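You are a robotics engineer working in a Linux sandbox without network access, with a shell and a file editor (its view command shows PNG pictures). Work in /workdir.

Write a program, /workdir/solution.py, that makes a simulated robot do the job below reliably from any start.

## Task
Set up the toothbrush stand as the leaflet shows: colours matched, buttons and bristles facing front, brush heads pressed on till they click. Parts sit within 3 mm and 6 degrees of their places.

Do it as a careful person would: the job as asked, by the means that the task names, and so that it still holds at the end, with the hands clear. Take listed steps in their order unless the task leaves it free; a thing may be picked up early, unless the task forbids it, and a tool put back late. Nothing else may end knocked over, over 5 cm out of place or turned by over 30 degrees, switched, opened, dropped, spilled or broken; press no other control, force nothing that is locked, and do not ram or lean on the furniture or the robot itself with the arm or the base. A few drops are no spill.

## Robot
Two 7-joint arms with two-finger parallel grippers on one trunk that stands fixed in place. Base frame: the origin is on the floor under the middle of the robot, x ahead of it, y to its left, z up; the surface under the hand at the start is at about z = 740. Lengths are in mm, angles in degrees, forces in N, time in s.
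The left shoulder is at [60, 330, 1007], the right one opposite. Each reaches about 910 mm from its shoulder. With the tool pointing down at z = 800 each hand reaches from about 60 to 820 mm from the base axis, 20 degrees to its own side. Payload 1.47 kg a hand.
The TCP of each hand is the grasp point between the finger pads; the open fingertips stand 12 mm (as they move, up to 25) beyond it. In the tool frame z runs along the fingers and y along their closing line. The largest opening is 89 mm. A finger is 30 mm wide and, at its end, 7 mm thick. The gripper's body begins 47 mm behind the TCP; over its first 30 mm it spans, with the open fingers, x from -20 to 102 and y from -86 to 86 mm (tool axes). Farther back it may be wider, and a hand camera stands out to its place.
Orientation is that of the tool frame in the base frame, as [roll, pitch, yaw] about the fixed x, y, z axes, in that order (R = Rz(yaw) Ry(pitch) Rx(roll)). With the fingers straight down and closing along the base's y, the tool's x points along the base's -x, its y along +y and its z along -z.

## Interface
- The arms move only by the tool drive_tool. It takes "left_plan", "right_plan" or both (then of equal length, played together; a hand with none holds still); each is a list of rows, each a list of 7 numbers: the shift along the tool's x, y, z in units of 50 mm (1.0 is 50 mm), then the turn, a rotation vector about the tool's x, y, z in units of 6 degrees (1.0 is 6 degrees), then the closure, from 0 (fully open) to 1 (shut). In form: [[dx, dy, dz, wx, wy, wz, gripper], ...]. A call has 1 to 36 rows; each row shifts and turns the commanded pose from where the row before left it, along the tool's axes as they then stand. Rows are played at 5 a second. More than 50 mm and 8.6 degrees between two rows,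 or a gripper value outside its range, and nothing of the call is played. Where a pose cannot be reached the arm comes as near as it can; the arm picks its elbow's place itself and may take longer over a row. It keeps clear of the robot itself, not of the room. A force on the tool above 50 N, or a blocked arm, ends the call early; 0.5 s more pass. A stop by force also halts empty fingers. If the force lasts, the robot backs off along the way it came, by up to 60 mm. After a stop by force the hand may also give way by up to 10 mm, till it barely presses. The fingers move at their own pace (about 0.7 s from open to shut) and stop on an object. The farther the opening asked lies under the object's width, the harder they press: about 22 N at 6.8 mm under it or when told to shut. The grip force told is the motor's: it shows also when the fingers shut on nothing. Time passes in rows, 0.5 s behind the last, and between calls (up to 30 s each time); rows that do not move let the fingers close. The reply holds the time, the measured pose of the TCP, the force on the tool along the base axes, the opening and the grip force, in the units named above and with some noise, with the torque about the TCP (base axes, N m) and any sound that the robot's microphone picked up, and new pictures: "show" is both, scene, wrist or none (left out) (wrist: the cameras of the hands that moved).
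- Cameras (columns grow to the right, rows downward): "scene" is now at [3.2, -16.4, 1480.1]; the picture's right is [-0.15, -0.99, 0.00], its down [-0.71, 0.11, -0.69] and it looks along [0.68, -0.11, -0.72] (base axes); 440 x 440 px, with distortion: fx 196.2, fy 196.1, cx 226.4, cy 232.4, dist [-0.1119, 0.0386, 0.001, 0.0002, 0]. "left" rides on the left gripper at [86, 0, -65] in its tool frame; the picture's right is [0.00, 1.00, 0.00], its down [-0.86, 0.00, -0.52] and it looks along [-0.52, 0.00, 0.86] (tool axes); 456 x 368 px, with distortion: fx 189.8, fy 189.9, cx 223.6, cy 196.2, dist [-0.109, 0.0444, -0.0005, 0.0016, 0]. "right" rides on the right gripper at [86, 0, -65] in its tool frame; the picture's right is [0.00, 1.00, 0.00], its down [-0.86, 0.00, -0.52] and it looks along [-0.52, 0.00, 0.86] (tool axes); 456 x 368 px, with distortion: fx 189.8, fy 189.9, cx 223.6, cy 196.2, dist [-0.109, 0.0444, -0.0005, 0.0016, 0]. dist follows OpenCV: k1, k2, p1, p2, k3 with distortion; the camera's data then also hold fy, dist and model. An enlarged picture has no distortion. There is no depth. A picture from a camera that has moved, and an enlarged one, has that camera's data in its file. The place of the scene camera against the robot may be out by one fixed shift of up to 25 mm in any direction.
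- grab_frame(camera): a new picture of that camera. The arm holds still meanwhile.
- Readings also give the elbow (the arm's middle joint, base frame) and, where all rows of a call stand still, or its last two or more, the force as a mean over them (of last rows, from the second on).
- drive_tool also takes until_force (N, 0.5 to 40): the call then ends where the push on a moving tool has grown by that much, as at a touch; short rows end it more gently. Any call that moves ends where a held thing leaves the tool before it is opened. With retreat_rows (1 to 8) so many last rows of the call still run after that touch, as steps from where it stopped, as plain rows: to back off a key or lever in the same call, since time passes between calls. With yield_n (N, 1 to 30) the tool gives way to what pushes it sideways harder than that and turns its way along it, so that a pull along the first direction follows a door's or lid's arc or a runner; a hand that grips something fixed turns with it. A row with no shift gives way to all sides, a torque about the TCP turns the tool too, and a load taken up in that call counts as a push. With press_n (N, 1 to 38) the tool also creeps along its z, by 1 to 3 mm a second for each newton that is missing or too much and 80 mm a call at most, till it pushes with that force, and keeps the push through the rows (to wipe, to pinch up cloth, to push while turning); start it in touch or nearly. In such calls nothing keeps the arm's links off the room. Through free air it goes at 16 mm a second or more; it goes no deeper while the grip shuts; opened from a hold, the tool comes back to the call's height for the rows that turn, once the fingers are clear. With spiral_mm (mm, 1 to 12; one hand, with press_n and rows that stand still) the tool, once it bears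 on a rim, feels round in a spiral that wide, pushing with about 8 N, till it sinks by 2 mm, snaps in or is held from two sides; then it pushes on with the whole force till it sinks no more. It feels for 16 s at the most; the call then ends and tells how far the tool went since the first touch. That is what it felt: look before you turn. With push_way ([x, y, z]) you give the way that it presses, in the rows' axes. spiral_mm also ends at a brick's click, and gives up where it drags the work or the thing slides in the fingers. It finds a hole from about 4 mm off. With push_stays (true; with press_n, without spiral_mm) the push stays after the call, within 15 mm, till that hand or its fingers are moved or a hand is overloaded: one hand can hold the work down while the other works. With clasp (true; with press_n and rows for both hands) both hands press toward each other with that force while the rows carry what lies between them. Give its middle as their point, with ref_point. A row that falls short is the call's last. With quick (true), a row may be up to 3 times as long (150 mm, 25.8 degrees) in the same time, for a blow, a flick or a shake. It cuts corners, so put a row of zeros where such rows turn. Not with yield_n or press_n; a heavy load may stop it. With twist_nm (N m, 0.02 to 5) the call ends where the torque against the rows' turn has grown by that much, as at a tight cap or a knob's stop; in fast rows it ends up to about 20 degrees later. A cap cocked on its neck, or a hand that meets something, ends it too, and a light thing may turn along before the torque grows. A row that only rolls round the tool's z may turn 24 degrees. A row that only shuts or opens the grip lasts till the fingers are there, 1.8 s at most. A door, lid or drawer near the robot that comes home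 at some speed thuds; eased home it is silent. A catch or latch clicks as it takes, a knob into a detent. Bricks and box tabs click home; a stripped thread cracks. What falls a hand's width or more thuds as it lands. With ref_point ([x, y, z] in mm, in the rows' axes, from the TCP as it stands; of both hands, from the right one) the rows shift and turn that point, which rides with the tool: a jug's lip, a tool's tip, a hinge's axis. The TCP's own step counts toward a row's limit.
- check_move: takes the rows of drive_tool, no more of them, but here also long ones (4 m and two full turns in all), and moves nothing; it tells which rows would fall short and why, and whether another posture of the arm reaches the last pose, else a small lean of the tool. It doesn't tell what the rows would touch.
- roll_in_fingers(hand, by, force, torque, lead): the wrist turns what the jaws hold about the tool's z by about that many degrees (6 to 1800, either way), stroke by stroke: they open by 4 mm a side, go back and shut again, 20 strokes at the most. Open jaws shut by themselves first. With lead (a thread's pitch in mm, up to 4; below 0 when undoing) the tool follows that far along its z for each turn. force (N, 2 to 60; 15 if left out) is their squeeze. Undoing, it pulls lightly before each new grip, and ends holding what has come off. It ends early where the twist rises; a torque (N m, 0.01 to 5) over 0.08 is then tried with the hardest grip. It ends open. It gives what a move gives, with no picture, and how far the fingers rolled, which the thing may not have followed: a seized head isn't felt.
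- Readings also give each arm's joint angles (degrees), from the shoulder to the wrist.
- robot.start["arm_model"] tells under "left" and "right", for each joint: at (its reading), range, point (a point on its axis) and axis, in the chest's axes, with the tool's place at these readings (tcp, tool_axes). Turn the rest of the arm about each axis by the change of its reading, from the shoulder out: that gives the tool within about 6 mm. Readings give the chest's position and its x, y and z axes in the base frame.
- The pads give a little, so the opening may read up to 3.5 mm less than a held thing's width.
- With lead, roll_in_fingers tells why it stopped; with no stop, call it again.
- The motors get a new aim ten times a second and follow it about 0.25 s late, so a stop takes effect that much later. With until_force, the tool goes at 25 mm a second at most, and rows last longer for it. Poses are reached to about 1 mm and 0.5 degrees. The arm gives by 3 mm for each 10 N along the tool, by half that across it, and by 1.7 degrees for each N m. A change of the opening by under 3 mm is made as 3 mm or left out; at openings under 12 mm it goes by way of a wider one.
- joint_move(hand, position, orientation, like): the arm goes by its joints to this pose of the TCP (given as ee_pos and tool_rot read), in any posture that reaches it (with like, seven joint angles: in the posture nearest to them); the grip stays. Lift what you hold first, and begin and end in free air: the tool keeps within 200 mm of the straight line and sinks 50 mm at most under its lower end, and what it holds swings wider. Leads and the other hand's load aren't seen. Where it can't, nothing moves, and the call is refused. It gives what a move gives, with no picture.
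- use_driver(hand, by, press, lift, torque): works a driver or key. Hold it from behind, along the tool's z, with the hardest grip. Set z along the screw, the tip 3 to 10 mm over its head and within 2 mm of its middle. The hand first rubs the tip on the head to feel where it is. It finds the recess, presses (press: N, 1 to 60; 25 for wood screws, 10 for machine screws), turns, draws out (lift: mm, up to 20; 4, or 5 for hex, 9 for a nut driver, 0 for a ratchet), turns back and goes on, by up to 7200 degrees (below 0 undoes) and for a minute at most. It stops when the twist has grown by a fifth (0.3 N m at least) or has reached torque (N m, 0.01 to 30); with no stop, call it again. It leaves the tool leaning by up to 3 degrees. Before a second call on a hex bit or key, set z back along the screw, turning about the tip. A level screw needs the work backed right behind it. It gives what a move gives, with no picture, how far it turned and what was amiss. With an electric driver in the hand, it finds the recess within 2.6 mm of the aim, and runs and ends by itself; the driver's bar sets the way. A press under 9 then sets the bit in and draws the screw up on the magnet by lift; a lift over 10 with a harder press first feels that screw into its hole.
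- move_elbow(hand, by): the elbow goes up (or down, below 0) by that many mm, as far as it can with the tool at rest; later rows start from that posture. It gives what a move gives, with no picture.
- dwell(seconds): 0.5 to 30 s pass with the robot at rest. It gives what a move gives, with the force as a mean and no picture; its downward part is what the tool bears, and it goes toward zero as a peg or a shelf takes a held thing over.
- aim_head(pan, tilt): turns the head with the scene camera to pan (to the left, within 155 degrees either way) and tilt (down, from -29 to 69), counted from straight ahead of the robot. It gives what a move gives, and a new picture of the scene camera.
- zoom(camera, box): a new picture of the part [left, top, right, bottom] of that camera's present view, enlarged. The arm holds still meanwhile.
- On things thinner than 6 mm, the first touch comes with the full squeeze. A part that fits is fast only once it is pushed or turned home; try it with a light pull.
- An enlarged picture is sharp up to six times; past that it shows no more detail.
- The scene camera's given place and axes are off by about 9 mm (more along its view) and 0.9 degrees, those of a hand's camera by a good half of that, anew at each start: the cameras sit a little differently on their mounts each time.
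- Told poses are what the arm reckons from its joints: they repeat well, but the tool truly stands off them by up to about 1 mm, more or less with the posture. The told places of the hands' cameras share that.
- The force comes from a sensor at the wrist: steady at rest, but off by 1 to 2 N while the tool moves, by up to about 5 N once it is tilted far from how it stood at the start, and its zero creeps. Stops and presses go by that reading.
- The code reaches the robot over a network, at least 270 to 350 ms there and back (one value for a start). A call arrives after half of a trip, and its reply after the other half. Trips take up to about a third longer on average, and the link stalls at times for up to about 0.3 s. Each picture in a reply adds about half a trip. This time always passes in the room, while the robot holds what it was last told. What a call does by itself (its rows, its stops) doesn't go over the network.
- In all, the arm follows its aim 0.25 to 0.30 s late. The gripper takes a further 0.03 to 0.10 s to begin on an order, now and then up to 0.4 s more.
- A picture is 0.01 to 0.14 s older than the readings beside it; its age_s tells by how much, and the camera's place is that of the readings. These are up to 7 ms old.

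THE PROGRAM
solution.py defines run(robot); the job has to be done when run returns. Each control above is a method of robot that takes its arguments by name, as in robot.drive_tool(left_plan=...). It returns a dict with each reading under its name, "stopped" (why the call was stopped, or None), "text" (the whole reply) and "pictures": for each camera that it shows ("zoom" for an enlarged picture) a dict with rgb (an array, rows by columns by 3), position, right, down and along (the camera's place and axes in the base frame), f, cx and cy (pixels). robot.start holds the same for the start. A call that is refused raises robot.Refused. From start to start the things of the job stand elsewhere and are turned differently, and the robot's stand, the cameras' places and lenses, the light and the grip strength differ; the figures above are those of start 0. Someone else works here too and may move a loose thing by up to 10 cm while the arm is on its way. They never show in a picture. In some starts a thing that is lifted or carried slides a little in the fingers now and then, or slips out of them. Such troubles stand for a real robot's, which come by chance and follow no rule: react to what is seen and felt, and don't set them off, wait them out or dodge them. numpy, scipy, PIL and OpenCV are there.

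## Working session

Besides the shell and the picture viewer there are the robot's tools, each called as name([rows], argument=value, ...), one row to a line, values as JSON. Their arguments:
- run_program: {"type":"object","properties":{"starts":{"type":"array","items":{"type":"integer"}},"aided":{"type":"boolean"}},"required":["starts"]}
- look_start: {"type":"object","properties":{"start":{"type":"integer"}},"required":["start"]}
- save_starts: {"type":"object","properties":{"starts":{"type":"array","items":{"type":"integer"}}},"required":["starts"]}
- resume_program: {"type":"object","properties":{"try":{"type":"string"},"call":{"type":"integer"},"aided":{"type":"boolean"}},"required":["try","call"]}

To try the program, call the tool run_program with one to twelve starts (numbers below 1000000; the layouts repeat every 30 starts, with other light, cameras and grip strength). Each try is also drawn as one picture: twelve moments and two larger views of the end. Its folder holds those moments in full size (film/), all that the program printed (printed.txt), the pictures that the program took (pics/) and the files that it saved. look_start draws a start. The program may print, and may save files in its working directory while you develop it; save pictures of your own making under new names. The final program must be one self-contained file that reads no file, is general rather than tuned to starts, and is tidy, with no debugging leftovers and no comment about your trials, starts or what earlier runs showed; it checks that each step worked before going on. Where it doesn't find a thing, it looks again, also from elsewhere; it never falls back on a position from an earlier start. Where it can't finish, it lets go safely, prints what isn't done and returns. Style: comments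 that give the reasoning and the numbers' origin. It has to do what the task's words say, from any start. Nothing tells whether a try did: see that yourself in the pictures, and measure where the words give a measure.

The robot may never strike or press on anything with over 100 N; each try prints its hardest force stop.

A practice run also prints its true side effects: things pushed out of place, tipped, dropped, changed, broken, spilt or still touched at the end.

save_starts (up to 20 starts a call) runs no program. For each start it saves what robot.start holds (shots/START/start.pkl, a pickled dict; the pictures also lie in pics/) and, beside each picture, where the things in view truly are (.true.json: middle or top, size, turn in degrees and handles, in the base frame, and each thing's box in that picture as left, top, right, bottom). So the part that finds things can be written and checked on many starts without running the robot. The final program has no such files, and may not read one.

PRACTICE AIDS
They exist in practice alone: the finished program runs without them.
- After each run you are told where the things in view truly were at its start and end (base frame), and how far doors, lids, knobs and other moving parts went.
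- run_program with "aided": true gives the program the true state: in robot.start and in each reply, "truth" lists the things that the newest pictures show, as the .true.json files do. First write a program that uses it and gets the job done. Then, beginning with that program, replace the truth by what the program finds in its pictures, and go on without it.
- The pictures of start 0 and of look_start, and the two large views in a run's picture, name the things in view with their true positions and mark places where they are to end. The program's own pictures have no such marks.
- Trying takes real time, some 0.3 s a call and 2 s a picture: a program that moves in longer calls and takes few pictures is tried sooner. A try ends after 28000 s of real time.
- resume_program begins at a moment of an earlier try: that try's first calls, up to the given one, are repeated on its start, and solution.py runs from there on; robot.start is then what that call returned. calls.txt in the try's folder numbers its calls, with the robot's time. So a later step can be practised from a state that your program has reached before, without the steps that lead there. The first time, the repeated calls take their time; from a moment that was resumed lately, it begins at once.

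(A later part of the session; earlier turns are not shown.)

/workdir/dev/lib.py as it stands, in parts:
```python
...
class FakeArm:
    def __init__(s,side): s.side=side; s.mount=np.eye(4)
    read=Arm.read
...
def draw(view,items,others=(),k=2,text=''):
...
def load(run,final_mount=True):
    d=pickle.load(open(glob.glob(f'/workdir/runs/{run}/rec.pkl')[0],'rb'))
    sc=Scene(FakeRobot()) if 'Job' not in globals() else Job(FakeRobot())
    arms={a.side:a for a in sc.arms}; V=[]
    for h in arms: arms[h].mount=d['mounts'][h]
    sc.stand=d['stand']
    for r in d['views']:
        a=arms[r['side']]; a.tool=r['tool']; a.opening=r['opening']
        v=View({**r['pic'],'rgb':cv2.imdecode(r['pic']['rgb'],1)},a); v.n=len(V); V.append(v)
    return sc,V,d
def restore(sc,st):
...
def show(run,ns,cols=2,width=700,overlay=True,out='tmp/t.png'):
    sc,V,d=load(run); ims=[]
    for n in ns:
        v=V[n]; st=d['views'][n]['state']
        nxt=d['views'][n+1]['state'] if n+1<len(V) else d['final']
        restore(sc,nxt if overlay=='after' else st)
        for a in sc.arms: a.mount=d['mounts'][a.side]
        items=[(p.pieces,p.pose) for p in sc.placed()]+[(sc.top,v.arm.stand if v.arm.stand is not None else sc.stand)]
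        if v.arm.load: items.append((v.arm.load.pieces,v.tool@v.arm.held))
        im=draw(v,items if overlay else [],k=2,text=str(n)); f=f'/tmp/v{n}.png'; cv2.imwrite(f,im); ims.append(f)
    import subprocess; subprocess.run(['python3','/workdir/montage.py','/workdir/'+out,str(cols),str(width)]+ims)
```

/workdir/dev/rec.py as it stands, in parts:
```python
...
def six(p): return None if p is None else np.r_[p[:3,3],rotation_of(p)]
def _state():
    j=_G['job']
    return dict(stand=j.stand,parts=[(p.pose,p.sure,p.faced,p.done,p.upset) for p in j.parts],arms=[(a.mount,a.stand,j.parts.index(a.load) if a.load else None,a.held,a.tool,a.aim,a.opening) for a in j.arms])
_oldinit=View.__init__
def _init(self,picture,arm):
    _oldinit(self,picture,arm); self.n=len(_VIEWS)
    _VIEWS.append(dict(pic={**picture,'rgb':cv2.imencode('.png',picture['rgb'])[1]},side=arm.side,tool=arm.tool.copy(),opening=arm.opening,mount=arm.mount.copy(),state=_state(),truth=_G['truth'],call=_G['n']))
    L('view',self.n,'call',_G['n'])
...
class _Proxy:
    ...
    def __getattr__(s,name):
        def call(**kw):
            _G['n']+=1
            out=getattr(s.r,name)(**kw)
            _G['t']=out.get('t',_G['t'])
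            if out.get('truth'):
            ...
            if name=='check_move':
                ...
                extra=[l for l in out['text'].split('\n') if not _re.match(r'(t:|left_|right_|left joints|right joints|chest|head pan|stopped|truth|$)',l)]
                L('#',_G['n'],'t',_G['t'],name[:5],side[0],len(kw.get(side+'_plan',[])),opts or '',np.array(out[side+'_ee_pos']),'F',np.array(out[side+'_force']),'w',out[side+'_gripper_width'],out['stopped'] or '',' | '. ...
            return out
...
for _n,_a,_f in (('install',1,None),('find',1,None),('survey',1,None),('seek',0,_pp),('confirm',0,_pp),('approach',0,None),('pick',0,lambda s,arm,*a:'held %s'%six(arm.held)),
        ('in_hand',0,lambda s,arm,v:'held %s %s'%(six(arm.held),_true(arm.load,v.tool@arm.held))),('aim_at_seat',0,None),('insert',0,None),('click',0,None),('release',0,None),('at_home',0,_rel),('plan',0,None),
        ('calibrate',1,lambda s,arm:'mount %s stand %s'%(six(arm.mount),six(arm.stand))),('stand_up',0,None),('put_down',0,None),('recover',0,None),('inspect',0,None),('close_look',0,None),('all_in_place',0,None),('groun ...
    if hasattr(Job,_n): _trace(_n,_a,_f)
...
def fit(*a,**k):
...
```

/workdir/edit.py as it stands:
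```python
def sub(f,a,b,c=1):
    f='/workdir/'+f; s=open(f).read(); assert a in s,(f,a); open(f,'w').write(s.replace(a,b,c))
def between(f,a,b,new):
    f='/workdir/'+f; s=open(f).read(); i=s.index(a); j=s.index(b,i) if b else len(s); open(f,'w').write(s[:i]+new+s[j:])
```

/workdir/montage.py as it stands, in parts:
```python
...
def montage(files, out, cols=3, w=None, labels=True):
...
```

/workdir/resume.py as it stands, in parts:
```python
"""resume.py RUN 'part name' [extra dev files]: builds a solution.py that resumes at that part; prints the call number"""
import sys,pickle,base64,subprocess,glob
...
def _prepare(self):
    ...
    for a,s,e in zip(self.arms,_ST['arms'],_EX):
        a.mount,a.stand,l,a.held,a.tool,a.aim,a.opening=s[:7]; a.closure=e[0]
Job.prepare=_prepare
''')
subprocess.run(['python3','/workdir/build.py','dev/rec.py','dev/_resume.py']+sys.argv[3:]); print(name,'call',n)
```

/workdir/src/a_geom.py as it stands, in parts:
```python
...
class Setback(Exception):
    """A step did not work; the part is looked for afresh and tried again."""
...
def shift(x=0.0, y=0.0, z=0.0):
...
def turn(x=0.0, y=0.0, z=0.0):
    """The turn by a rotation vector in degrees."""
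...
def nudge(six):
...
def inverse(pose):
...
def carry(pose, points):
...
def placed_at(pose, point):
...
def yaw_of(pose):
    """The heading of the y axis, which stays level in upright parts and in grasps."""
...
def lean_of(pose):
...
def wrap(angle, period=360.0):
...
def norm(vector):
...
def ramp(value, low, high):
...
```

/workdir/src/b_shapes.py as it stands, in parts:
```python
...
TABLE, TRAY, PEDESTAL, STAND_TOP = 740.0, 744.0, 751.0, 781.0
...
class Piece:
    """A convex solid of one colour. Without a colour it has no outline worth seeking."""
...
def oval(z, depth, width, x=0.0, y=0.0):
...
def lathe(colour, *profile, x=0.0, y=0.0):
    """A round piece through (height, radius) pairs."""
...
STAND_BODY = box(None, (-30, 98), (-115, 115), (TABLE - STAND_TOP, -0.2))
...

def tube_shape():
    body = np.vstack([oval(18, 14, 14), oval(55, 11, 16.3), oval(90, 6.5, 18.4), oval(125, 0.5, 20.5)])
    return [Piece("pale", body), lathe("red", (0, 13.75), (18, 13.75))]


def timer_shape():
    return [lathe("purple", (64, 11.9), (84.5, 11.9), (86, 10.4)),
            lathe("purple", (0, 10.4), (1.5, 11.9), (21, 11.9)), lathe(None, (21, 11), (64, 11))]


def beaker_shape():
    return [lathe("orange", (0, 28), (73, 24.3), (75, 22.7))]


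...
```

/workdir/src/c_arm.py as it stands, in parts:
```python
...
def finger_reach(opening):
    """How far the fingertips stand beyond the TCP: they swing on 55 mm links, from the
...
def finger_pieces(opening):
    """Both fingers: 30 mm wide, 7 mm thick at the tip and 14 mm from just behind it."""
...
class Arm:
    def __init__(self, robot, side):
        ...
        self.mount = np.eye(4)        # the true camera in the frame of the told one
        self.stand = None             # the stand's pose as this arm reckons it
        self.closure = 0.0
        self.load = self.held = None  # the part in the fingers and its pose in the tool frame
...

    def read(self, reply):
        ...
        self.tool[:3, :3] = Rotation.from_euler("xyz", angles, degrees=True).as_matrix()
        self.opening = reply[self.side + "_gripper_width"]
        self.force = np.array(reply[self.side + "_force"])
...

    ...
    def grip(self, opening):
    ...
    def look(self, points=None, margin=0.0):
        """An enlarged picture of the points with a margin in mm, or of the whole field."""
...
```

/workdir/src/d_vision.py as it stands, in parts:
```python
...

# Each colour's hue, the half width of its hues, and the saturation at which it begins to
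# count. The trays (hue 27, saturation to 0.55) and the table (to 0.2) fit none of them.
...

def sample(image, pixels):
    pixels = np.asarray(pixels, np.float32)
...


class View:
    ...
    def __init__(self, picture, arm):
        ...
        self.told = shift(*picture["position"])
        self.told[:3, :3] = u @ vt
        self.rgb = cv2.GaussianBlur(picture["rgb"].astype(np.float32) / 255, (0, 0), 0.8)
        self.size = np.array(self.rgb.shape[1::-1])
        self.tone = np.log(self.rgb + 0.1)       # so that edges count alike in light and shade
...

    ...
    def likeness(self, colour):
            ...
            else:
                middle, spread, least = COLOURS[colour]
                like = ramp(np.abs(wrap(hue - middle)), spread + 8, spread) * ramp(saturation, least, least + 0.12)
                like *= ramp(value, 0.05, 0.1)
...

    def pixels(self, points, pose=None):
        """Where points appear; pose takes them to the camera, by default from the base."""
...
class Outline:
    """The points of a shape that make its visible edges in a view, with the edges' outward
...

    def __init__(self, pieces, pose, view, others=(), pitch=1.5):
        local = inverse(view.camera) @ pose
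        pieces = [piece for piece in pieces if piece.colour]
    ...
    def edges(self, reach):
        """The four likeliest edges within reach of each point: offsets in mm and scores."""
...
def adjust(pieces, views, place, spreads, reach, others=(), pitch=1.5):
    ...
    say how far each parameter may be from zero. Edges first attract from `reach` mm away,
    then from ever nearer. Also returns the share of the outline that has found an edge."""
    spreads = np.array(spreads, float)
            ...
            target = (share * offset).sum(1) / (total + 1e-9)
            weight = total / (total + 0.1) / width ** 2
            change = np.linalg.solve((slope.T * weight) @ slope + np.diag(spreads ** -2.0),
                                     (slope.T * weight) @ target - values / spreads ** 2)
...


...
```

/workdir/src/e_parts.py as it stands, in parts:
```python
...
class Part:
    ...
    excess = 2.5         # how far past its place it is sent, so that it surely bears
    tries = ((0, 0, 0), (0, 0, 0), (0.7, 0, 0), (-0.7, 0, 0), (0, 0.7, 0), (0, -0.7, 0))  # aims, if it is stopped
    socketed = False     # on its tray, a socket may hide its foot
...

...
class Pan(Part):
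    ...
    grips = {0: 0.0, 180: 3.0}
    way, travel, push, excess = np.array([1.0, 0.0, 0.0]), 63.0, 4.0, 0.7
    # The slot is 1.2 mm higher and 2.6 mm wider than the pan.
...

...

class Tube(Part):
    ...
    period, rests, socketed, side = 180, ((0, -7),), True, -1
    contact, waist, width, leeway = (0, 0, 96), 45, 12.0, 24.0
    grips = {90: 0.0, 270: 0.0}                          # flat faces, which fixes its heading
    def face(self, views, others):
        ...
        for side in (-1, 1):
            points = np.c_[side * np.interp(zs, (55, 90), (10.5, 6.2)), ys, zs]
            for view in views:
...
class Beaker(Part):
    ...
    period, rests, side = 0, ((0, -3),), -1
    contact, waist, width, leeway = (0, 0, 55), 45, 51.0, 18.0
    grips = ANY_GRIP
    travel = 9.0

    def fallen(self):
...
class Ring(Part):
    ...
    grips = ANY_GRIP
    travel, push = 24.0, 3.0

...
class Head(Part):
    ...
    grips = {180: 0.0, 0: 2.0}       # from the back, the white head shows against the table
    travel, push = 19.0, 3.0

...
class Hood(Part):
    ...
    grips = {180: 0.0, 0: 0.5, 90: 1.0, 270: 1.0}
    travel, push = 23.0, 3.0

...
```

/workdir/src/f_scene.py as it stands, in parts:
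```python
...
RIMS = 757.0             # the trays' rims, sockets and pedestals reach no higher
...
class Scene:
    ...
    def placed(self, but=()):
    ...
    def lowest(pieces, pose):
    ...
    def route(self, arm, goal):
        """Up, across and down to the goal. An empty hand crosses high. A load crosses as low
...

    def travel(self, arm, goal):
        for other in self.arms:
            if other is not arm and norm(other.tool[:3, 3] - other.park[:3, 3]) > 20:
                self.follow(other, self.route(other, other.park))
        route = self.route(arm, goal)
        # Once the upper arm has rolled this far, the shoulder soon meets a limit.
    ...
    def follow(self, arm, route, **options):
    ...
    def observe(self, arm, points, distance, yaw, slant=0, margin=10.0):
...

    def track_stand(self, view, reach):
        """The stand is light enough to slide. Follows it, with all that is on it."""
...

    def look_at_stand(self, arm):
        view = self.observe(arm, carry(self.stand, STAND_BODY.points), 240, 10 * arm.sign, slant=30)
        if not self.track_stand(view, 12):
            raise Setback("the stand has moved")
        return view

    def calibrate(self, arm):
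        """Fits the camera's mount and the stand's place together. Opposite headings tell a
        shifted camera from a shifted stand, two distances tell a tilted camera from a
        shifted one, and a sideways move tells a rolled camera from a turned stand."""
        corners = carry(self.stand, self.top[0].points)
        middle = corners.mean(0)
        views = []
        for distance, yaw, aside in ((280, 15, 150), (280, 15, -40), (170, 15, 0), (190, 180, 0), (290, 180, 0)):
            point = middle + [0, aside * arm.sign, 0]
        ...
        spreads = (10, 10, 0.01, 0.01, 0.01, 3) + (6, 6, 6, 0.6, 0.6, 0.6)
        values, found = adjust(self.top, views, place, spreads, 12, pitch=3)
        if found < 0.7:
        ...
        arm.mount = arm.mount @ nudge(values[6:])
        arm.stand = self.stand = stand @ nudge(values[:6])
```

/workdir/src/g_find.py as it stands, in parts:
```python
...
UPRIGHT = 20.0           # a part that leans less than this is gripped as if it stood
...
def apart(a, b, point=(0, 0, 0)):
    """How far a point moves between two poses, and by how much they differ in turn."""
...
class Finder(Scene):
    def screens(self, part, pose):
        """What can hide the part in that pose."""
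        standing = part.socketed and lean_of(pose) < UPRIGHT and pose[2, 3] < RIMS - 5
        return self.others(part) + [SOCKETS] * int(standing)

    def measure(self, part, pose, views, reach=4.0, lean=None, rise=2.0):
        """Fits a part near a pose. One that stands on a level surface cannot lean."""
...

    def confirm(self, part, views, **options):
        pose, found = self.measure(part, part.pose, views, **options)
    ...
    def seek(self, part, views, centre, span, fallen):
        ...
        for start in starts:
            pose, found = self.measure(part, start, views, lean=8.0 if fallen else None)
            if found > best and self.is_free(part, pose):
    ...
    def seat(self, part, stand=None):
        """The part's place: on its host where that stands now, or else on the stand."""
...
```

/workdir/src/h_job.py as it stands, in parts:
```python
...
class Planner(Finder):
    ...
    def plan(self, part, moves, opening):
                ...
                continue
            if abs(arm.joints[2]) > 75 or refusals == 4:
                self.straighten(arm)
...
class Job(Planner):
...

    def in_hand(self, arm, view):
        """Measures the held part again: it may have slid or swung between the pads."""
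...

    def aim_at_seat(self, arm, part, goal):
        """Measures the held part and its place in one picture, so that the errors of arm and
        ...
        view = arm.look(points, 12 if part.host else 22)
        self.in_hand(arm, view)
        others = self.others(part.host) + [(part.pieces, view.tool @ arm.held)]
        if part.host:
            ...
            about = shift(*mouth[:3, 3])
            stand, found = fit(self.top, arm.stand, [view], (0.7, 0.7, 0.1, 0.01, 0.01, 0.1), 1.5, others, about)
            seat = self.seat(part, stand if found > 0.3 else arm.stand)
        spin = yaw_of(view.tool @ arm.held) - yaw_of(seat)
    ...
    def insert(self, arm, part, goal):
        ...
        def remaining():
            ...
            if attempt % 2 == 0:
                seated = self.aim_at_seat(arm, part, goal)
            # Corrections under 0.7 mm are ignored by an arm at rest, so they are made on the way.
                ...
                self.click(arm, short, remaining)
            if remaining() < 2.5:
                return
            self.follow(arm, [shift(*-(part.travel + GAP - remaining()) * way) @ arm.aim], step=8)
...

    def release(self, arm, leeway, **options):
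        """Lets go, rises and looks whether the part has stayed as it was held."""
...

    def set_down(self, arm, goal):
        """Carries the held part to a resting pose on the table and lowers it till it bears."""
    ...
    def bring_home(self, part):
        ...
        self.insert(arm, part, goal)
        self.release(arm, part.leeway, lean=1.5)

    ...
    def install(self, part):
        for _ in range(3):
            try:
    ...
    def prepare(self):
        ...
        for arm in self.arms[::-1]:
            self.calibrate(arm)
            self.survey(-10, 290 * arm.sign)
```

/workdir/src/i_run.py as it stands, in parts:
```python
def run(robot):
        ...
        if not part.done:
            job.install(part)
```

View /workdir/tmp/t.png

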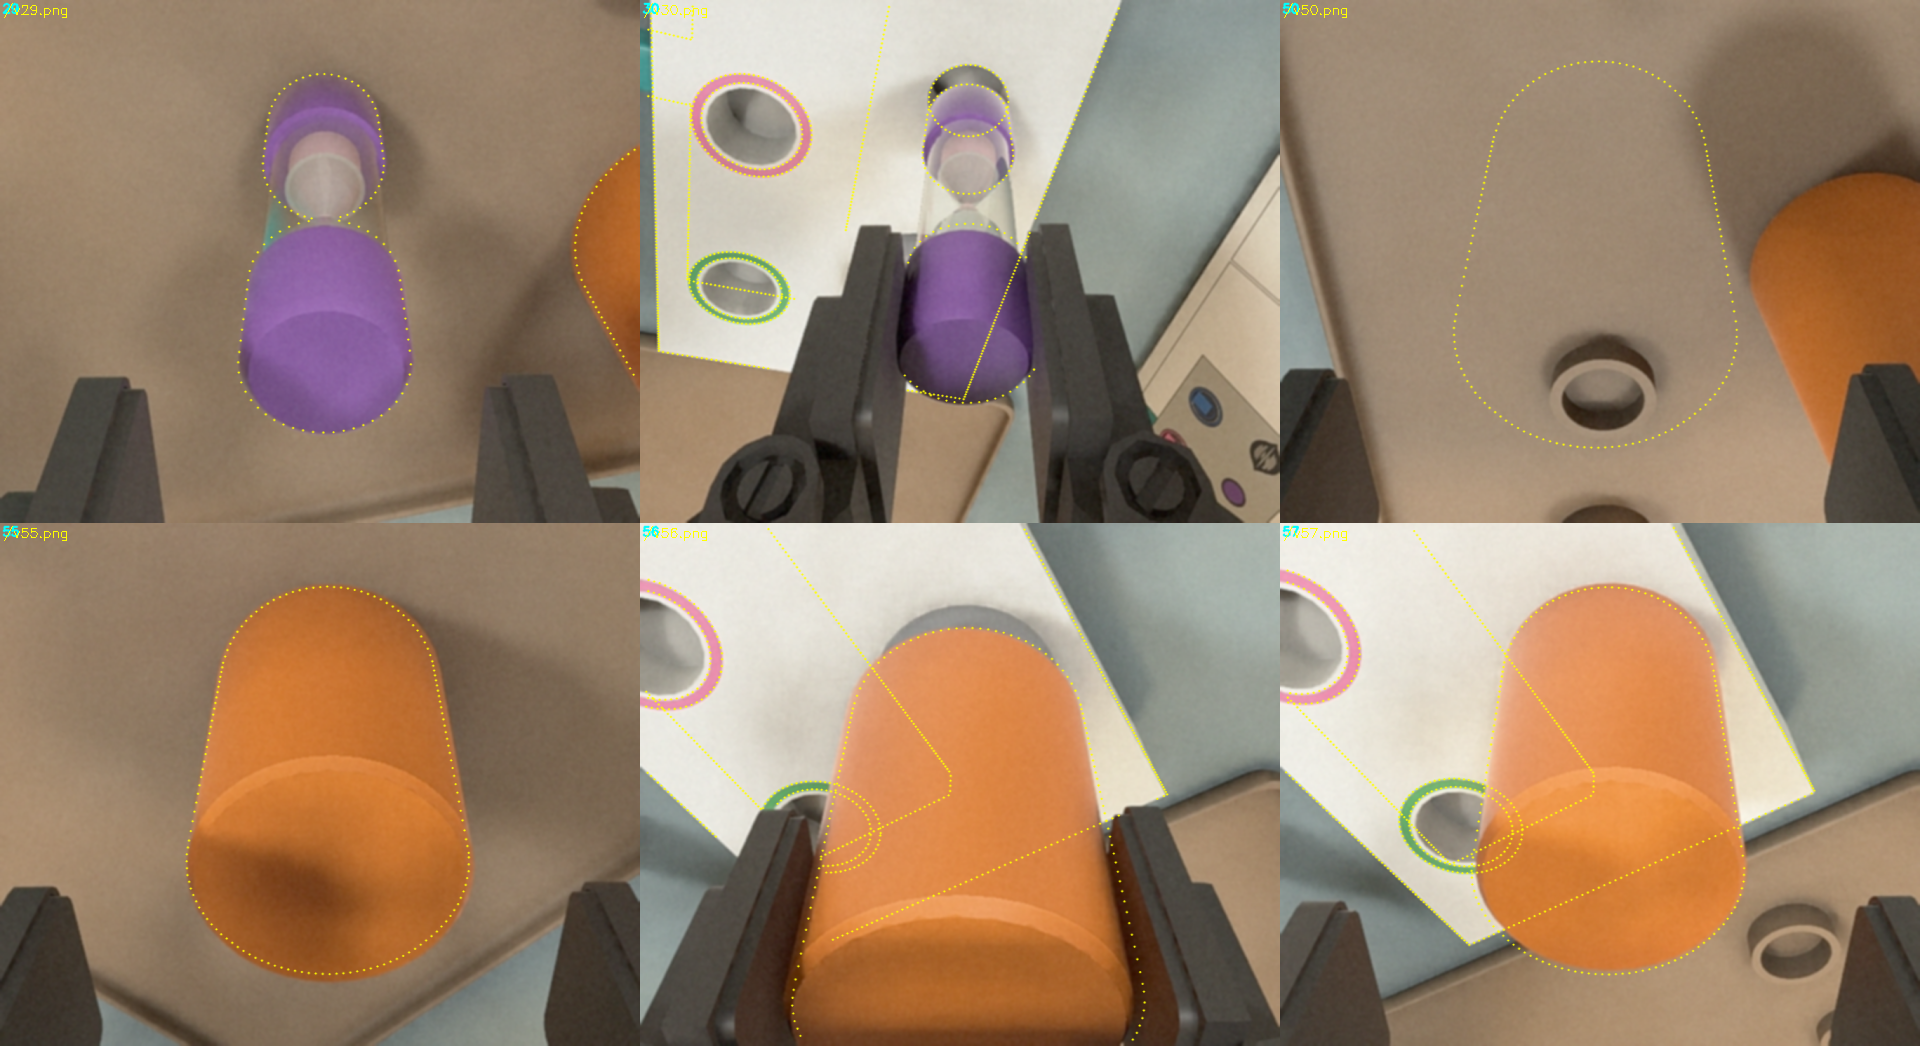

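```bash
cd /workdir && python3 - <<'EOF'
from edit import *
f='src/c_arm.py'
sub(f,'''        self.stand = None             # the stand's pose as this arm reckons it
''','''        self.bias = np.eye(4)         # corrects this arm's reckoning so that both arms agree
''')
sub(f,'''        self.opening = reply[''','''        self.tool = self.bias @ self.tool
        self.opening = reply[''')
f='src/d_vision.py'
sub(f,'''        self.told[:3, :3] = u @ vt
''','''        self.told[:3, :3] = u @ vt
        self.told = arm.bias @ self.told
''')
between(f,"# Each colour's hue","def sample",'''# Each colour's hue, the half width of its hues, and the saturations between which it comes
# to count. The table's saturation stays under 0.2. The trays' hue is 27 and their saturation
# about 0.4, which the beaker exceeds even where it mirrors the white stand.
COLOURS = {"pink": (348, 18, 0.2, 0.32), "blue": (222, 18, 0.2, 0.32), "green": (105, 32, 0.2, 0.32),
           "teal": (164, 22, 0.2, 0.32), "purple": (295, 30, 0.15, 0.3), "orange": (21, 8, 0.4, 0.75),
           "red": (5, 12, 0.35, 0.5)}


''')
sub(f,'''                middle, spread, least = COLOURS[colour]
                like = ramp(np.abs(wrap(hue - middle)), spread + 8, spread) * ramp(saturation, least, least + 0.12)''','''                middle, spread, faint, full = COLOURS[colour]
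                like = ramp(np.abs(wrap(hue - middle)), spread + 8, spread) * ramp(saturation, faint, full)''')
sub(f,'''others=(), pitch=1.5):
    """Finds the''','''others=(), pitch=1.5, worth=15):
    """Finds the''')
sub(f,'''    then from ever nearer. Also returns''','''    then from ever nearer. Neighbouring points err alike, so a view counts as only `worth`
    of them. Also returns''')
sub(f,'''/ (total + 0.1) / width ** 2
''','''/ (total + 0.1) / width ** 2 * min(1, worth * len(slopes) / len(slope))
''')
f='src/f_scene.py'
between(f,'    def track_stand','    def calibrate','''    def look_at_stand(self, arm):
        """The stand is light enough to slide. Follows it, with all that is on it."""
        view = self.observe(arm, carry(self.stand, STAND_BODY.points), 240, 10 * arm.sign, slant=30)
        others = [(part.pieces, part.pose) for part in self.placed() if not isinstance(part, Pan)]
        stand, found = fit(self.top, self.stand, [view], (12, 12, 0.01, 0.01, 0.01, 3), 12, others)
        if found < 0.55:
            raise Setback("the stand has moved")
        for part in self.parts:
            if part.done:
                part.pose = stand @ inverse(self.stand) @ part.pose
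        self.stand = stand
        return view

''')
sub(f,"spreads, 12, pitch=3)","spreads, 12, pitch=3, worth=200)")
sub(f,'''        arm.stand = self.stand = stand @ nudge(values[:6])
''','''        if first:
            self.stand = stand @ nudge(values[:6])
        else:
            arm.bias = stand @ inverse(nudge(values[:6])) @ inverse(stand)
            arm.tool, arm.aim = arm.bias @ arm.tool, arm.bias @ arm.aim
''')
sub(f,"def calibrate(self, arm):","def calibrate(self, arm, first):")
sub(f,'''    def travel(self, arm, goal):
        for other in self.arms:
            if other is not arm and norm(other.tool[:3, 3] - other.park[:3, 3]) > 20:
                self.follow(other, self.route(other, other.park))
''','''    def make_way(self, arm):
        for other in self.arms:
            if other is not arm and norm(other.tool[:3, 3] - other.park[:3, 3]) > 20:
                self.follow(other, self.route(other, other.park))

    def travel(self, arm, goal):
        self.make_way(arm)
''')
f='src/h_job.py'
sub(f,'''            if abs(arm.joints[2]) > 75 or''','''            self.make_way(arm)
            if abs(arm.joints[2]) > 75 or''')
sub(f,"            self.calibrate(arm)\n","            self.calibrate(arm, first=arm is self.arms[1])\n")
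between(f,'    def in_hand','    def aim_at_seat','''    def in_hand(self, arm, view, jolted=False):
        """Measures the held part again. One view hardly tells a slide from a swing; a
        hanging part slides, and swings only if it has met something."""
        part = arm.load
        about = placed_at(turn(z=yaw_of(view.tool)), carry(view.tool, (0, 0, finger_reach(arm.opening) - 8)))
        swing = 3.0 if jolted or isinstance(part, Pan) else 0.3
        spreads = (1.0 if swing > 1 else 0.3, 0.5, 3, 0.3, swing, 2 if isinstance(part, Handle) else 0.2)
        best = 0.3
        for slide, angle in ((0, 0), (5, 0), (10, 0), (16, 0), (2, 8), (2, -8), (10, 8), (10, -8)):
            start = about @ shift(z=-slide) @ turn(y=angle) @ inverse(about) @ view.tool @ arm.held
            wider = np.maximum(spreads, (0, 0, 0, 0, abs(angle) / 2, 0))
            pose, found = fit(part.pieces, start, [view], wider, 3, self.others(), about)
            if found > best + 0.15:
                best, held = found, inverse(view.tool) @ pose
            if best > 0.75:
                break
        if best > 0.3:
            arm.held = held

''')
sub(f,"def aim_at_seat(self, arm, part, goal):","def aim_at_seat(self, arm, part, goal, jolted):")
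sub(f,"        self.in_hand(arm, view)\n","        self.in_hand(arm, view, jolted)\n")
sub(f,"self.aim_at_seat(arm, part, goal)","self.aim_at_seat(arm, part, goal, jolted=attempt > 0)")
sub(f,"fit(self.top, arm.stand, [view]","fit(self.top, self.stand, [view]")
sub(f,"stand if found > 0.3 else arm.stand","stand if found > 0.3 else self.stand")
sub(f,'''            if remaining() < 2.5:
                return''','''            if remaining() < part.slack:
                return''')
between(f,'    def release(','    def set_down','''    def release(self, arm, leeway):
        """Lets go, rises and looks whether the part has stayed as it was held."""
        part = arm.load
        part.pose, part.sure = arm.tool @ arm.held, True
        arm.load = None
        arm.grip(arm.opening + leeway)
        top = carry(part.pose, part.points)[:, 2].max()
        rise = top + 18 - self.lowest(finger_pieces(arm.opening), arm.tool)
        self.follow(arm, [shift(z=rise) @ arm.aim], step=15)
        view = self.look_at_stand(arm) if isinstance(part, Pan) else arm.look(carry(part.pose, part.points), 14)
        if not self.confirm(part, [view]):
            part.upset = True
            raise Setback("it did not stay")

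''')
sub(f,"self.release(arm, part.leeway, lean=1.5)","self.release(arm, part.leeway)")
f='src/g_find.py'
between(f,'    def measure(','    def confirm','''    def measure(self, part, pose, views, reach=4.0, rise=2.0):
        """Fits a part near a pose, with the freedom that its support leaves it."""
        spin = 10.0 if part.period else 0.01
        pieces, about = part.pieces, pose
        if lean_of(pose) > UPRIGHT:
            spreads, about = (4, 4, rise, 6, 6, spin), placed_at(pose, carry(pose, part.middle))
        elif apart(pose, self.seat(part))[0] > 7:                    # on a level surface
            spreads = (4, 4, rise, *[0.05 if lean_of(pose) < 1 else 6] * 2, spin)
        elif isinstance(part, Pan):                                  # in its slot only the tab shows
            pieces, spreads = pieces[1:], (4, 0.5, 0.3, 0.05, 0.05, 0.3)
        else:                                                        # in or on its seat
            spreads = (part.play, part.play, 3, 1.5, 1.5, spin)
        return fit(pieces, pose, views, spreads, reach, self.screens(part, pose), about)

''')
sub(f,"self.measure(part, start, views, lean=8.0 if fallen else None)","self.measure(part, start, views)")
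f='src/e_parts.py'
sub(f,'''    tries = ((0, 0, 0), (0''','''    slack = 7.0          # stopped within this of its place, it is past the rim
    play = 0.4           # how far it can shift sideways in its place
    tries = ((0, 0, 0), (0''')
sub(f,"way, travel, push, excess = np.array([1.0, 0.0, 0.0]), 63.0, 4.0, 0.7","way, travel, push, excess, slack = np.array([1.0, 0.0, 0.0]), 63.0, 4.0, 0.7, 2.0")
sub(f,"    travel = 9.0\n","    travel, slack, play = 9.0, 4.5, 1.0\n")
sub(f,"travel, push = 24.0, 3.0","travel, push, slack = 24.0, 3.0, 2.5")
sub(f,"travel, push = 19.0, 3.0","travel, push, slack = 19.0, 3.0, 2.5")
sub(f,"travel, push = 23.0, 3.0","travel, push, play = 23.0, 3.0, 1.0")
sub(f,"45, 51.0, 18.0","45, 52.0, 18.0")
f='src/b_shapes.py'
sub(f,'(64, 11.9), (84.5','(66, 11.9), (84.5'); sub(f,'(21, 11.9)), lathe(None, (21, 11), (64, 11))','(20, 11.9)), lathe(None, (20, 11), (66, 11))')
sub(f,'(0, 28), (73, 24.3), (75, 22.7)','(0, 28.1), (73, 24.8), (75, 23.2)')
f='dev/rec.py'
sub(f,"(a.mount,a.stand,","(a.mount,a.bias,"); sub(f,"mount=arm.mount.copy(),","mount=arm.mount.copy(),bias=arm.bias,")
sub(f,"lambda s,arm:'mount %s stand %s'%(six(arm.mount),six(arm.stand))","lambda s,arm:'mount %s bias %s stand %s'%(six(arm.mount),six(arm.bias),six(s.stand))")
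sub(f,"str(six(arm.stand))","str(six(s.stand))"); sub(f,"lambda s,arm,v:'held","lambda s,arm,v,*a:'held")
sub(f,"out['stopped'] or ''","_re.sub(r'\\(\\w+ hand\\): the force on the tool changed.*|; the commanded.*','',out['stopped'] or '')")
sub('resume.py',"a.mount,a.stand,","a.mount,a.bias,")
f='dev/lib.py'
sub(f,"a.mount,a.stand,l,","a.mount,a.bias,l,"); sub(f,"v.arm.stand if v.arm.stand is not None else sc.stand","sc.stand")
sub(f,"a.tool=r['tool'];","a.tool=r['tool']; a.bias=r.get('bias',np.eye(4));")
sub(f,"s.mount=np.eye(4)","s.mount=np.eye(4); s.bias=np.eye(4)")
sub(f,"        im=draw(v,items if overlay else [],k=2,text=str(n))","        im=draw(v,items if overlay else [],[([STAND_BODY],sc.stand)],k=2,text='')")
EOF
cat > dev/shape.py <<'EOF'
"""fit shape parameters: refine(shape_fn, p0, groups); groups: (views, pose, spreads, others)"""
from lib import *
from scipy.optimize import least_squares
def refine(fn,p0,groups,sig=1.5,iters=4,reach=1.5):
    p0=np.array(p0,float); p=p0.copy(); poses=[g[1] for g in groups]
    for it in range(iters):
        pieces=[q for q in fn(p) if q.colour]; data=[]
        for gi,(views,_,spreads,others) in enumerate(groups):
            for v in views:
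                o=Outline(pieces,poses[gi],v,others)
                if len(o.points)<5: continue
                off,score=o.edges(reach*1.5); w=score*np.exp(-.5*(off/reach)**2); k=w.argmax(1); i=np.arange(len(k)); off=off[i,k]; ok=(score[i,k]>.12)&(abs(off)<reach*1.5)
                px=v.pixels(o.points,o.local); h=(px*o.normals).sum(1)
                H=np.array([(v.pixels(q.points,o.local)@o.normals.T).max(0) for q in pieces]); idx=abs(H-h).argmin(0)
                data.append((gi,v,o.normals[ok],idx[ok],(h+off*o.scale)[ok],o.scale[ok]))
        def res(x):
            P=[q.points for q in fn(x[:len(p)]) if q.colour]; out=[]
            for gi,v,n,idx,h,sc in data:
                loc=inverse(v.camera)@poses[gi]@nudge(x[len(p)+6*gi:][:6])
                H=np.array([(v.pixels(q,loc)@n.T).max(0) for q in P])[idx,np.arange(len(idx))]
                out.append((H-h)/sc/np.hypot(.25,.6/sc))
            return np.r_[np.concatenate(out),(x[:len(p)]-p0)/sig*2,np.concatenate([2*(x[len(p)+6*gi:][:6]+six(inverse(g[1])@poses[gi]))/g[2] for gi,g in enumerate(groups)])]
        r=least_squares(res,np.r_[p,np.zeros(6*len(groups))],loss='soft_l1',diff_step=None,x_scale=1,max_nfev=6)
        p=r.x[:len(p)]; poses=[poses[gi]@nudge(r.x[len(p)+6*gi:][:6]) for gi in range(len(groups))]
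        reach=max(.6,reach*.7)
    print('params',p,'rms',np.sqrt(np.mean(r.fun**2)).round(2))
    for g,P in zip(groups,poses): print('  moved',six(inverse(g[1])@P))
    return p,poses
def group(sc,V,d,name,ns,z=None,spreads=(2,2,.05,.05,.05,3)):
    n=max(ns); restore(sc,d['views'][n+1]['state'] if n+1<len(V) else d['final']); part=[p for p in sc.parts if name in p.name][0]
    if not part.sure: restore(sc,d['views'][n]['state'])
    for a in sc.arms: a.mount=d['mounts'][a.side]
    pose=part.pose if z is None else placed_at(turn(z=yaw_of(part.pose)),(*part.pose[:2,3],z))
    return [V[i] for i in ns],pose,np.array(spreads,float),sc.screens(part,pose)
EOF
cat > dev/s1.py <<'EOF'
from shape import *
sc,V,d=load('014_start3')
def tube(p):
    zs=(18,35,55,75,95,112,125)
    body=np.vstack([oval(z,a,b) for z,a,b in zip(zs,p[:7],p[7:14])])
    return [Piece("pale", body), lathe("red", (0, p[14]), (18, p[14]))]
G=[group(sc,V,d,'tube',[5,6,7,8],744),group(sc,V,d,'tube',[13,14,15],740),group(sc,V,d,'tube',[20,21,22],740),group(sc,V,d,'tube',[27,58,59,60,61,62,63],740)]
p,poses=refine(tube,[14,13.5,11.8,9,5.5,2.6,.5,14,15.2,16.4,17.6,18.8,19.8,20.5,13.75],G)
montage([draw(V[n],[(tube(p),poses[g])],G[g][3]) for g,n in ((0,8),(1,13),(3,62))],'../tmp/t.png',3,640)
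def timer(p): return [lathe("purple", (p[0], p[1]), (86-p[2], p[1]), (86, p[1]-p[2])),lathe("purple", (0, p[1]-p[2]), (p[2], p[1]), (p[3], p[1]))]
refine(timer,[66,11.9,1.5,20],[group(sc,V,d,'timer',[5,6,7,28,29],744),group(sc,V,d,'timer',[34,35,36],740),group(sc,V,d,'timer',[48,58,59,60],740)])
def beaker(p): return [lathe("orange", (0, p[0]), (p[1], p[2]), (75, p[3]))]
refine(beaker,[28.1,73,24.8,23.2],[group(sc,V,d,'beaker',[5,6,7,49],744),group(sc,V,d,'beaker',[51,52,53,54,55],744)])
EOF
cd dev && python3 s1.py
```

```text
params [14.36 13.99 11.37  9.    5.49  2.59  1.04 13.27 15.28 16.26 17.48 18.93 19.76 19.54 13.75] rms 1.05
  moved [-0.07  0.08  0.    0.   -0.   -0.19]
  moved [-0.2  -1.15  0.   -0.    0.04  1.33]
  moved [-0.41  0.07  0.   -0.01  0.02  0.07]
  moved [-1.13  0.01  0.01 -0.03  0.38 -0.21]
params [65.97 11.89  1.64 21.3 ] rms 0.59
  moved [ 0.33  0.12 -0.   -0.   -0.    0.26]
  moved [ 0.61  1.9   0.   -0.03 -0.    0.25]
  moved [-1.4  -0.15  0.   -0.   -0.    0.02]
params [28.97 72.92 24.45 22.86] rms 0.47
  moved [-0.1  -0.52  0.01 -0.02 -0.   -0.63]
  moved [ 0.31 -0.46 -0.01 -0.01 -0.    0.18]
```

View /workdir/tmp/t.png

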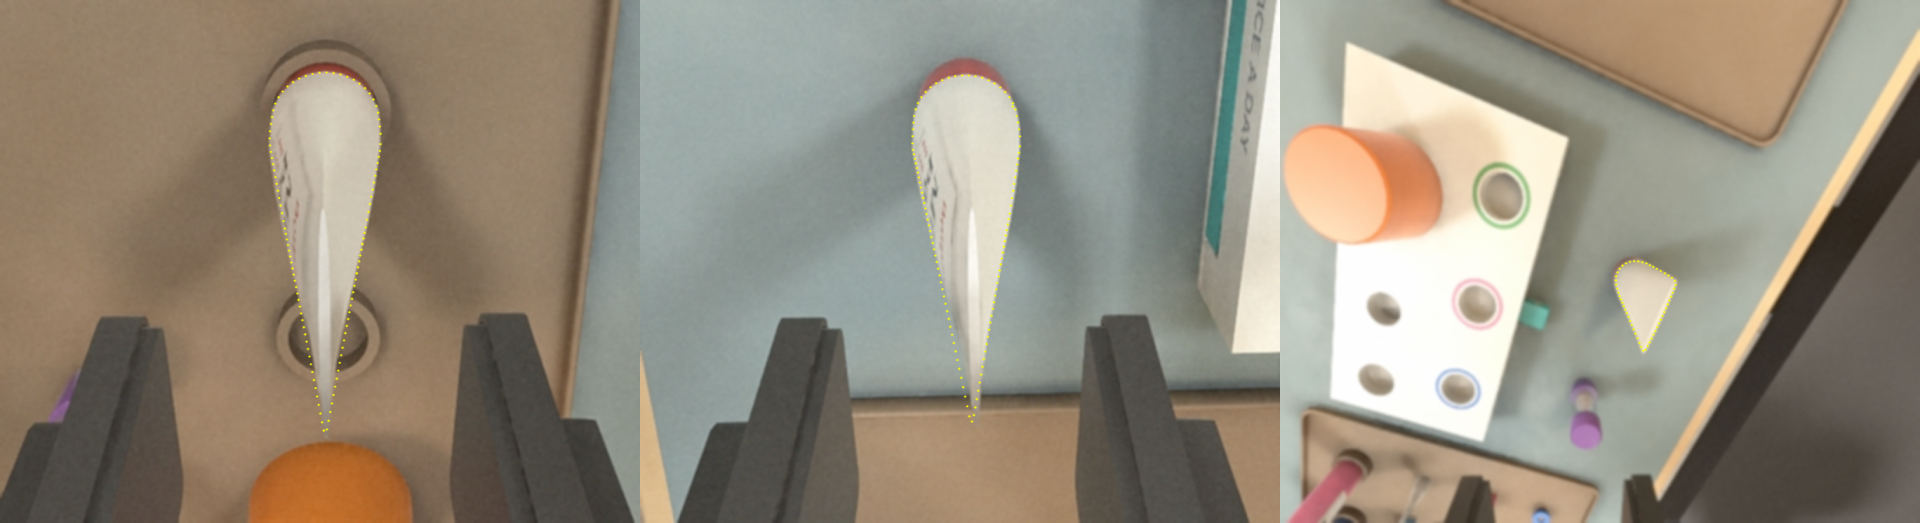

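```bash
cd /workdir && cat > dev/s1.py <<'EOF'
from shape import *
sc,V,d=load('014_start3')
def tube(p):
    zs=(18,32,55,80,102,125); R=[oval(z,a,b) for z,a,b in zip(zs,p[:6],p[6:12])]
    return [Piece("pale", np.vstack(R[:3])),Piece("pale", np.vstack(R[2:4])),Piece("pale", np.vstack(R[3:5])),Piece("pale", np.vstack(R[4:6])), lathe("red", (0, p[12]), (18, p[12]))]
G=[group(sc,V,d,'tube',[5,6,7,8],744),group(sc,V,d,'tube',[13,14,15],740),group(sc,V,d,'tube',[20,21,22],740),group(sc,V,d,'tube',[27,58,59,60,61,62,63],740)]
G=[G[0]]+[(a,b,c,e[:-1]) for a,b,c,e in G[1:]]
p,poses=refine(tube,[14,14,11.3,7.3,3.6,.5,14,15,16.3,17.8,19.1,20.5,13.75],G,sig=.7)
for g,P in zip(G,poses): print(fit(tube(p),P,g[0],(2,2,2,.05,.05,3),2,g[3])[1])
EOF
cd dev && python3 s1.py
```

```text
params [14.3  14.11 12.14  8.68  3.02  1.11 13.29 15.3  16.62 18.16 19.43 20.45 13.54] rms 1.08
  moved [-0.16  0.08  0.    0.    0.01  0.31]
  moved [-0.39 -1.19  0.05 -0.   -0.01  5.17]
  moved [-0.58  0.04  0.01  0.01 -0.01  2.97]
  moved [-1.79 -0.13  0.   -0.08  0.66 -1.04]
0.9517448553066107
0.8950114406272834
0.8951195279542424
0.7619036760231516
```

```bash
cd /workdir && python3 - <<'EOF'
from edit import *
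f='src/b_shapes.py'
between(f,'def tube_shape','def timer_shape','''def tube_shape():
    ovals = [oval(*section) for section in ((18, 14.2, 13.7), (32, 14, 15.2), (55, 12, 16.5), (80, 8.2, 18),
                                            (102, 3.6, 19.4), (125, 1, 20.5))]
    body = [Piece("pale", np.vstack(part)) for part in (ovals[:4], ovals[3:5], ovals[4:])]
    return body + [lathe("red", (0, 13.6), (18, 13.6))]


''')
sub(f,'(20, 11.9)), lathe(None, (20, 11)','(21, 11.9)), lathe(None, (21, 11)')
sub(f,'(0, 28.1), (73, 24.8), (75, 23.2)','(0, 28.8), (73, 24.5), (75, 22.9)')
sub('src/e_parts.py','np.interp(zs, (55, 90), (10.5, 6.2))','np.interp(zs, (55, 90), (11, 6))')
sub('src/e_parts.py','45, 12.0, 24.0','45, 13.4, 22.0')
sub('src/g_find.py','lean_of(pose) < UPRIGHT and pose[2, 3] < RIMS - 5','lean_of(pose) < UPRIGHT and TABLE + 1.5 < pose[2, 3] < RIMS - 5')
sub('src/i_run.py','''            job.install(part)
''','''            job.install(part)
''')
sub('src/h_job.py','for _ in range(3):','for _ in range(2):')
EOF
cat src/i_run.py; python3 build.py dev/rec.py
```

```text
def run(robot):
    job = Job(robot)
    job.prepare()
    for part in job.parts:
        if not part.done:
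            job.install(part)
```

run_program(starts=[3], aided=true)

```text
start 3: the program ran to its end; ended at 1224 s after 717 calls; force stops 0; side effects: none; picture: runs/015_start3/film.png
truly, at the start (base frame, mm): toothbrush handle middle [515.0, 405.0, 821.0], turned -115.0 degrees; name ring middle [315.0, 325.0, 754.0], turned -90.0 degrees; bristle hood middle [400.0, 433.0, 756.0], turned 51.0 degrees; toothbrush handle middle [515.0, 325.0, 821.0], turned -75.0 degrees; name ring middle [315.0, 485.0, 754.0], turned -90.0 degrees; bristle hood middle [377.0, 325.0, 756.0], turned -90.0 degrees; toothbrush handle middle [515.0, 485.0, 821.0], turned -60.0 degrees; name ring middle [315.0, 405.0, 754.0], turned -90.0 degrees; bristle hood middle [377.0, 485.0, 756.0], turned -90.0 degrees; drip pan middle [334.0, -175.0, 751.0], turned -90.0 degrees; mint paste tube middle [485.0, -95.0, 806.0], turned -90.0 degrees; sand timer middle [409.0, -195.0, 787.0], turned -112.0 degrees; rinsing beaker middle [485.0, -245.0, 782.0], turned -90.0 degrees; click-on brush head middle [443.0, 485.0, 780.0], turned -90.0 degrees; click-on brush head middle [443.0, 405.0, 780.0], turned -90.0 degrees; click-on brush head middle [443.0, 325.0, 780.0], turned -90.0 degrees
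truly, at the end (base frame, mm): toothbrush handle middle [426.0, 187.0, 840.0], turned -94.0 degrees; name ring middle [426.0, 187.0, 896.0], turned -103.0 degrees; bristle hood middle [399.0, 434.0, 756.0], turned 51.0 degrees; toothbrush handle middle [426.0, 115.0, 840.0], turned -96.0 degrees; name ring middle [426.0, 115.0, 896.0], turned -156.0 degrees; bristle hood middle [376.0, 326.0, 756.0], turned -90.0 degrees; toothbrush handle middle [426.0, 43.0, 840.0], turned -95.0 degrees; name ring middle [426.0, 43.0, 896.0], turned -147.0 degrees; bristle hood middle [422.0, 44.0, 911.0], turned -83.0 degrees; drip pan middle [416.0, 115.0, 753.0], turned -91.0 degrees; mint paste tube middle [490.0, 201.0, 826.0], turned -90.0 degrees; sand timer middle [491.0, 141.0, 806.0], turned -82.0 degrees; rinsing beaker middle [490.0, 61.0, 819.0], turned -60.0 degrees; click-on brush head middle [322.0, 165.0, 776.0], turned -90.0 degrees; click-on brush head middle [324.0, 64.0, 776.0], turned -94.0 degrees; click-on brush head middle [292.0, 115.0, 776.0], turned -89.0 degrees
green handle's brush head: it does not go in
green handle's brush head: it does not go in
pink handle's brush head: it does not go in
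pink handle's brush head: it did not stay
pink handle's brush head: it does not go in
blue handle's brush head: it does not go in
blue handle's brush head: it does not go in
green hood: it did not stay
Traceback (most recent call last):
  File "solution.py", line 1658, in run
    try: _oldrun(robot)
         ~~~~~~~^^^^^^^
  File "solution.py", line 1557, in run
    job.install(part)
    ~~~~~~~~~~~^^^^^^
  File "solution.py", line 1648, in _install
    _STATES.append((part.name,_G['n'],_state(),[(a.closure,{k:v for k,v in a.lens.items() if k!='rgb'}) for a in self.arms])); return _oldinstall(self,part)
                                                                                                                                      ~~~~~~~~~~~^^^^^^^^^^^
  File "solution.py", line 1614, in new
    try: out=old(self,*a,**k)
             ~~~^^^^^^^^^^^^^
  File "solution.py", line 1527, in install
    self.find(part)
    ~~~~~~~~~^^^^^^
  File "solution.py", line 1614, in new
    try: out=old(self,*a,**k)
             ~~~^^^^^^^^^^^^^
  File "solution.py", line 1200, in find
    self.survey(*area, again) if area else self.survey_near(last, again)
    ~~~~~~~~~~~^^^^^^^^^^^^^^
  File "solution.py", line 1653, in _survey
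    if _G['surveys']>_G.get('max',8): raise RuntimeError('too many surveys')
                                      ^^^^^^^^^^^^^^^^^^^^^^^^^^^^^^^^^^^^^^
RuntimeError: too many surveys
```

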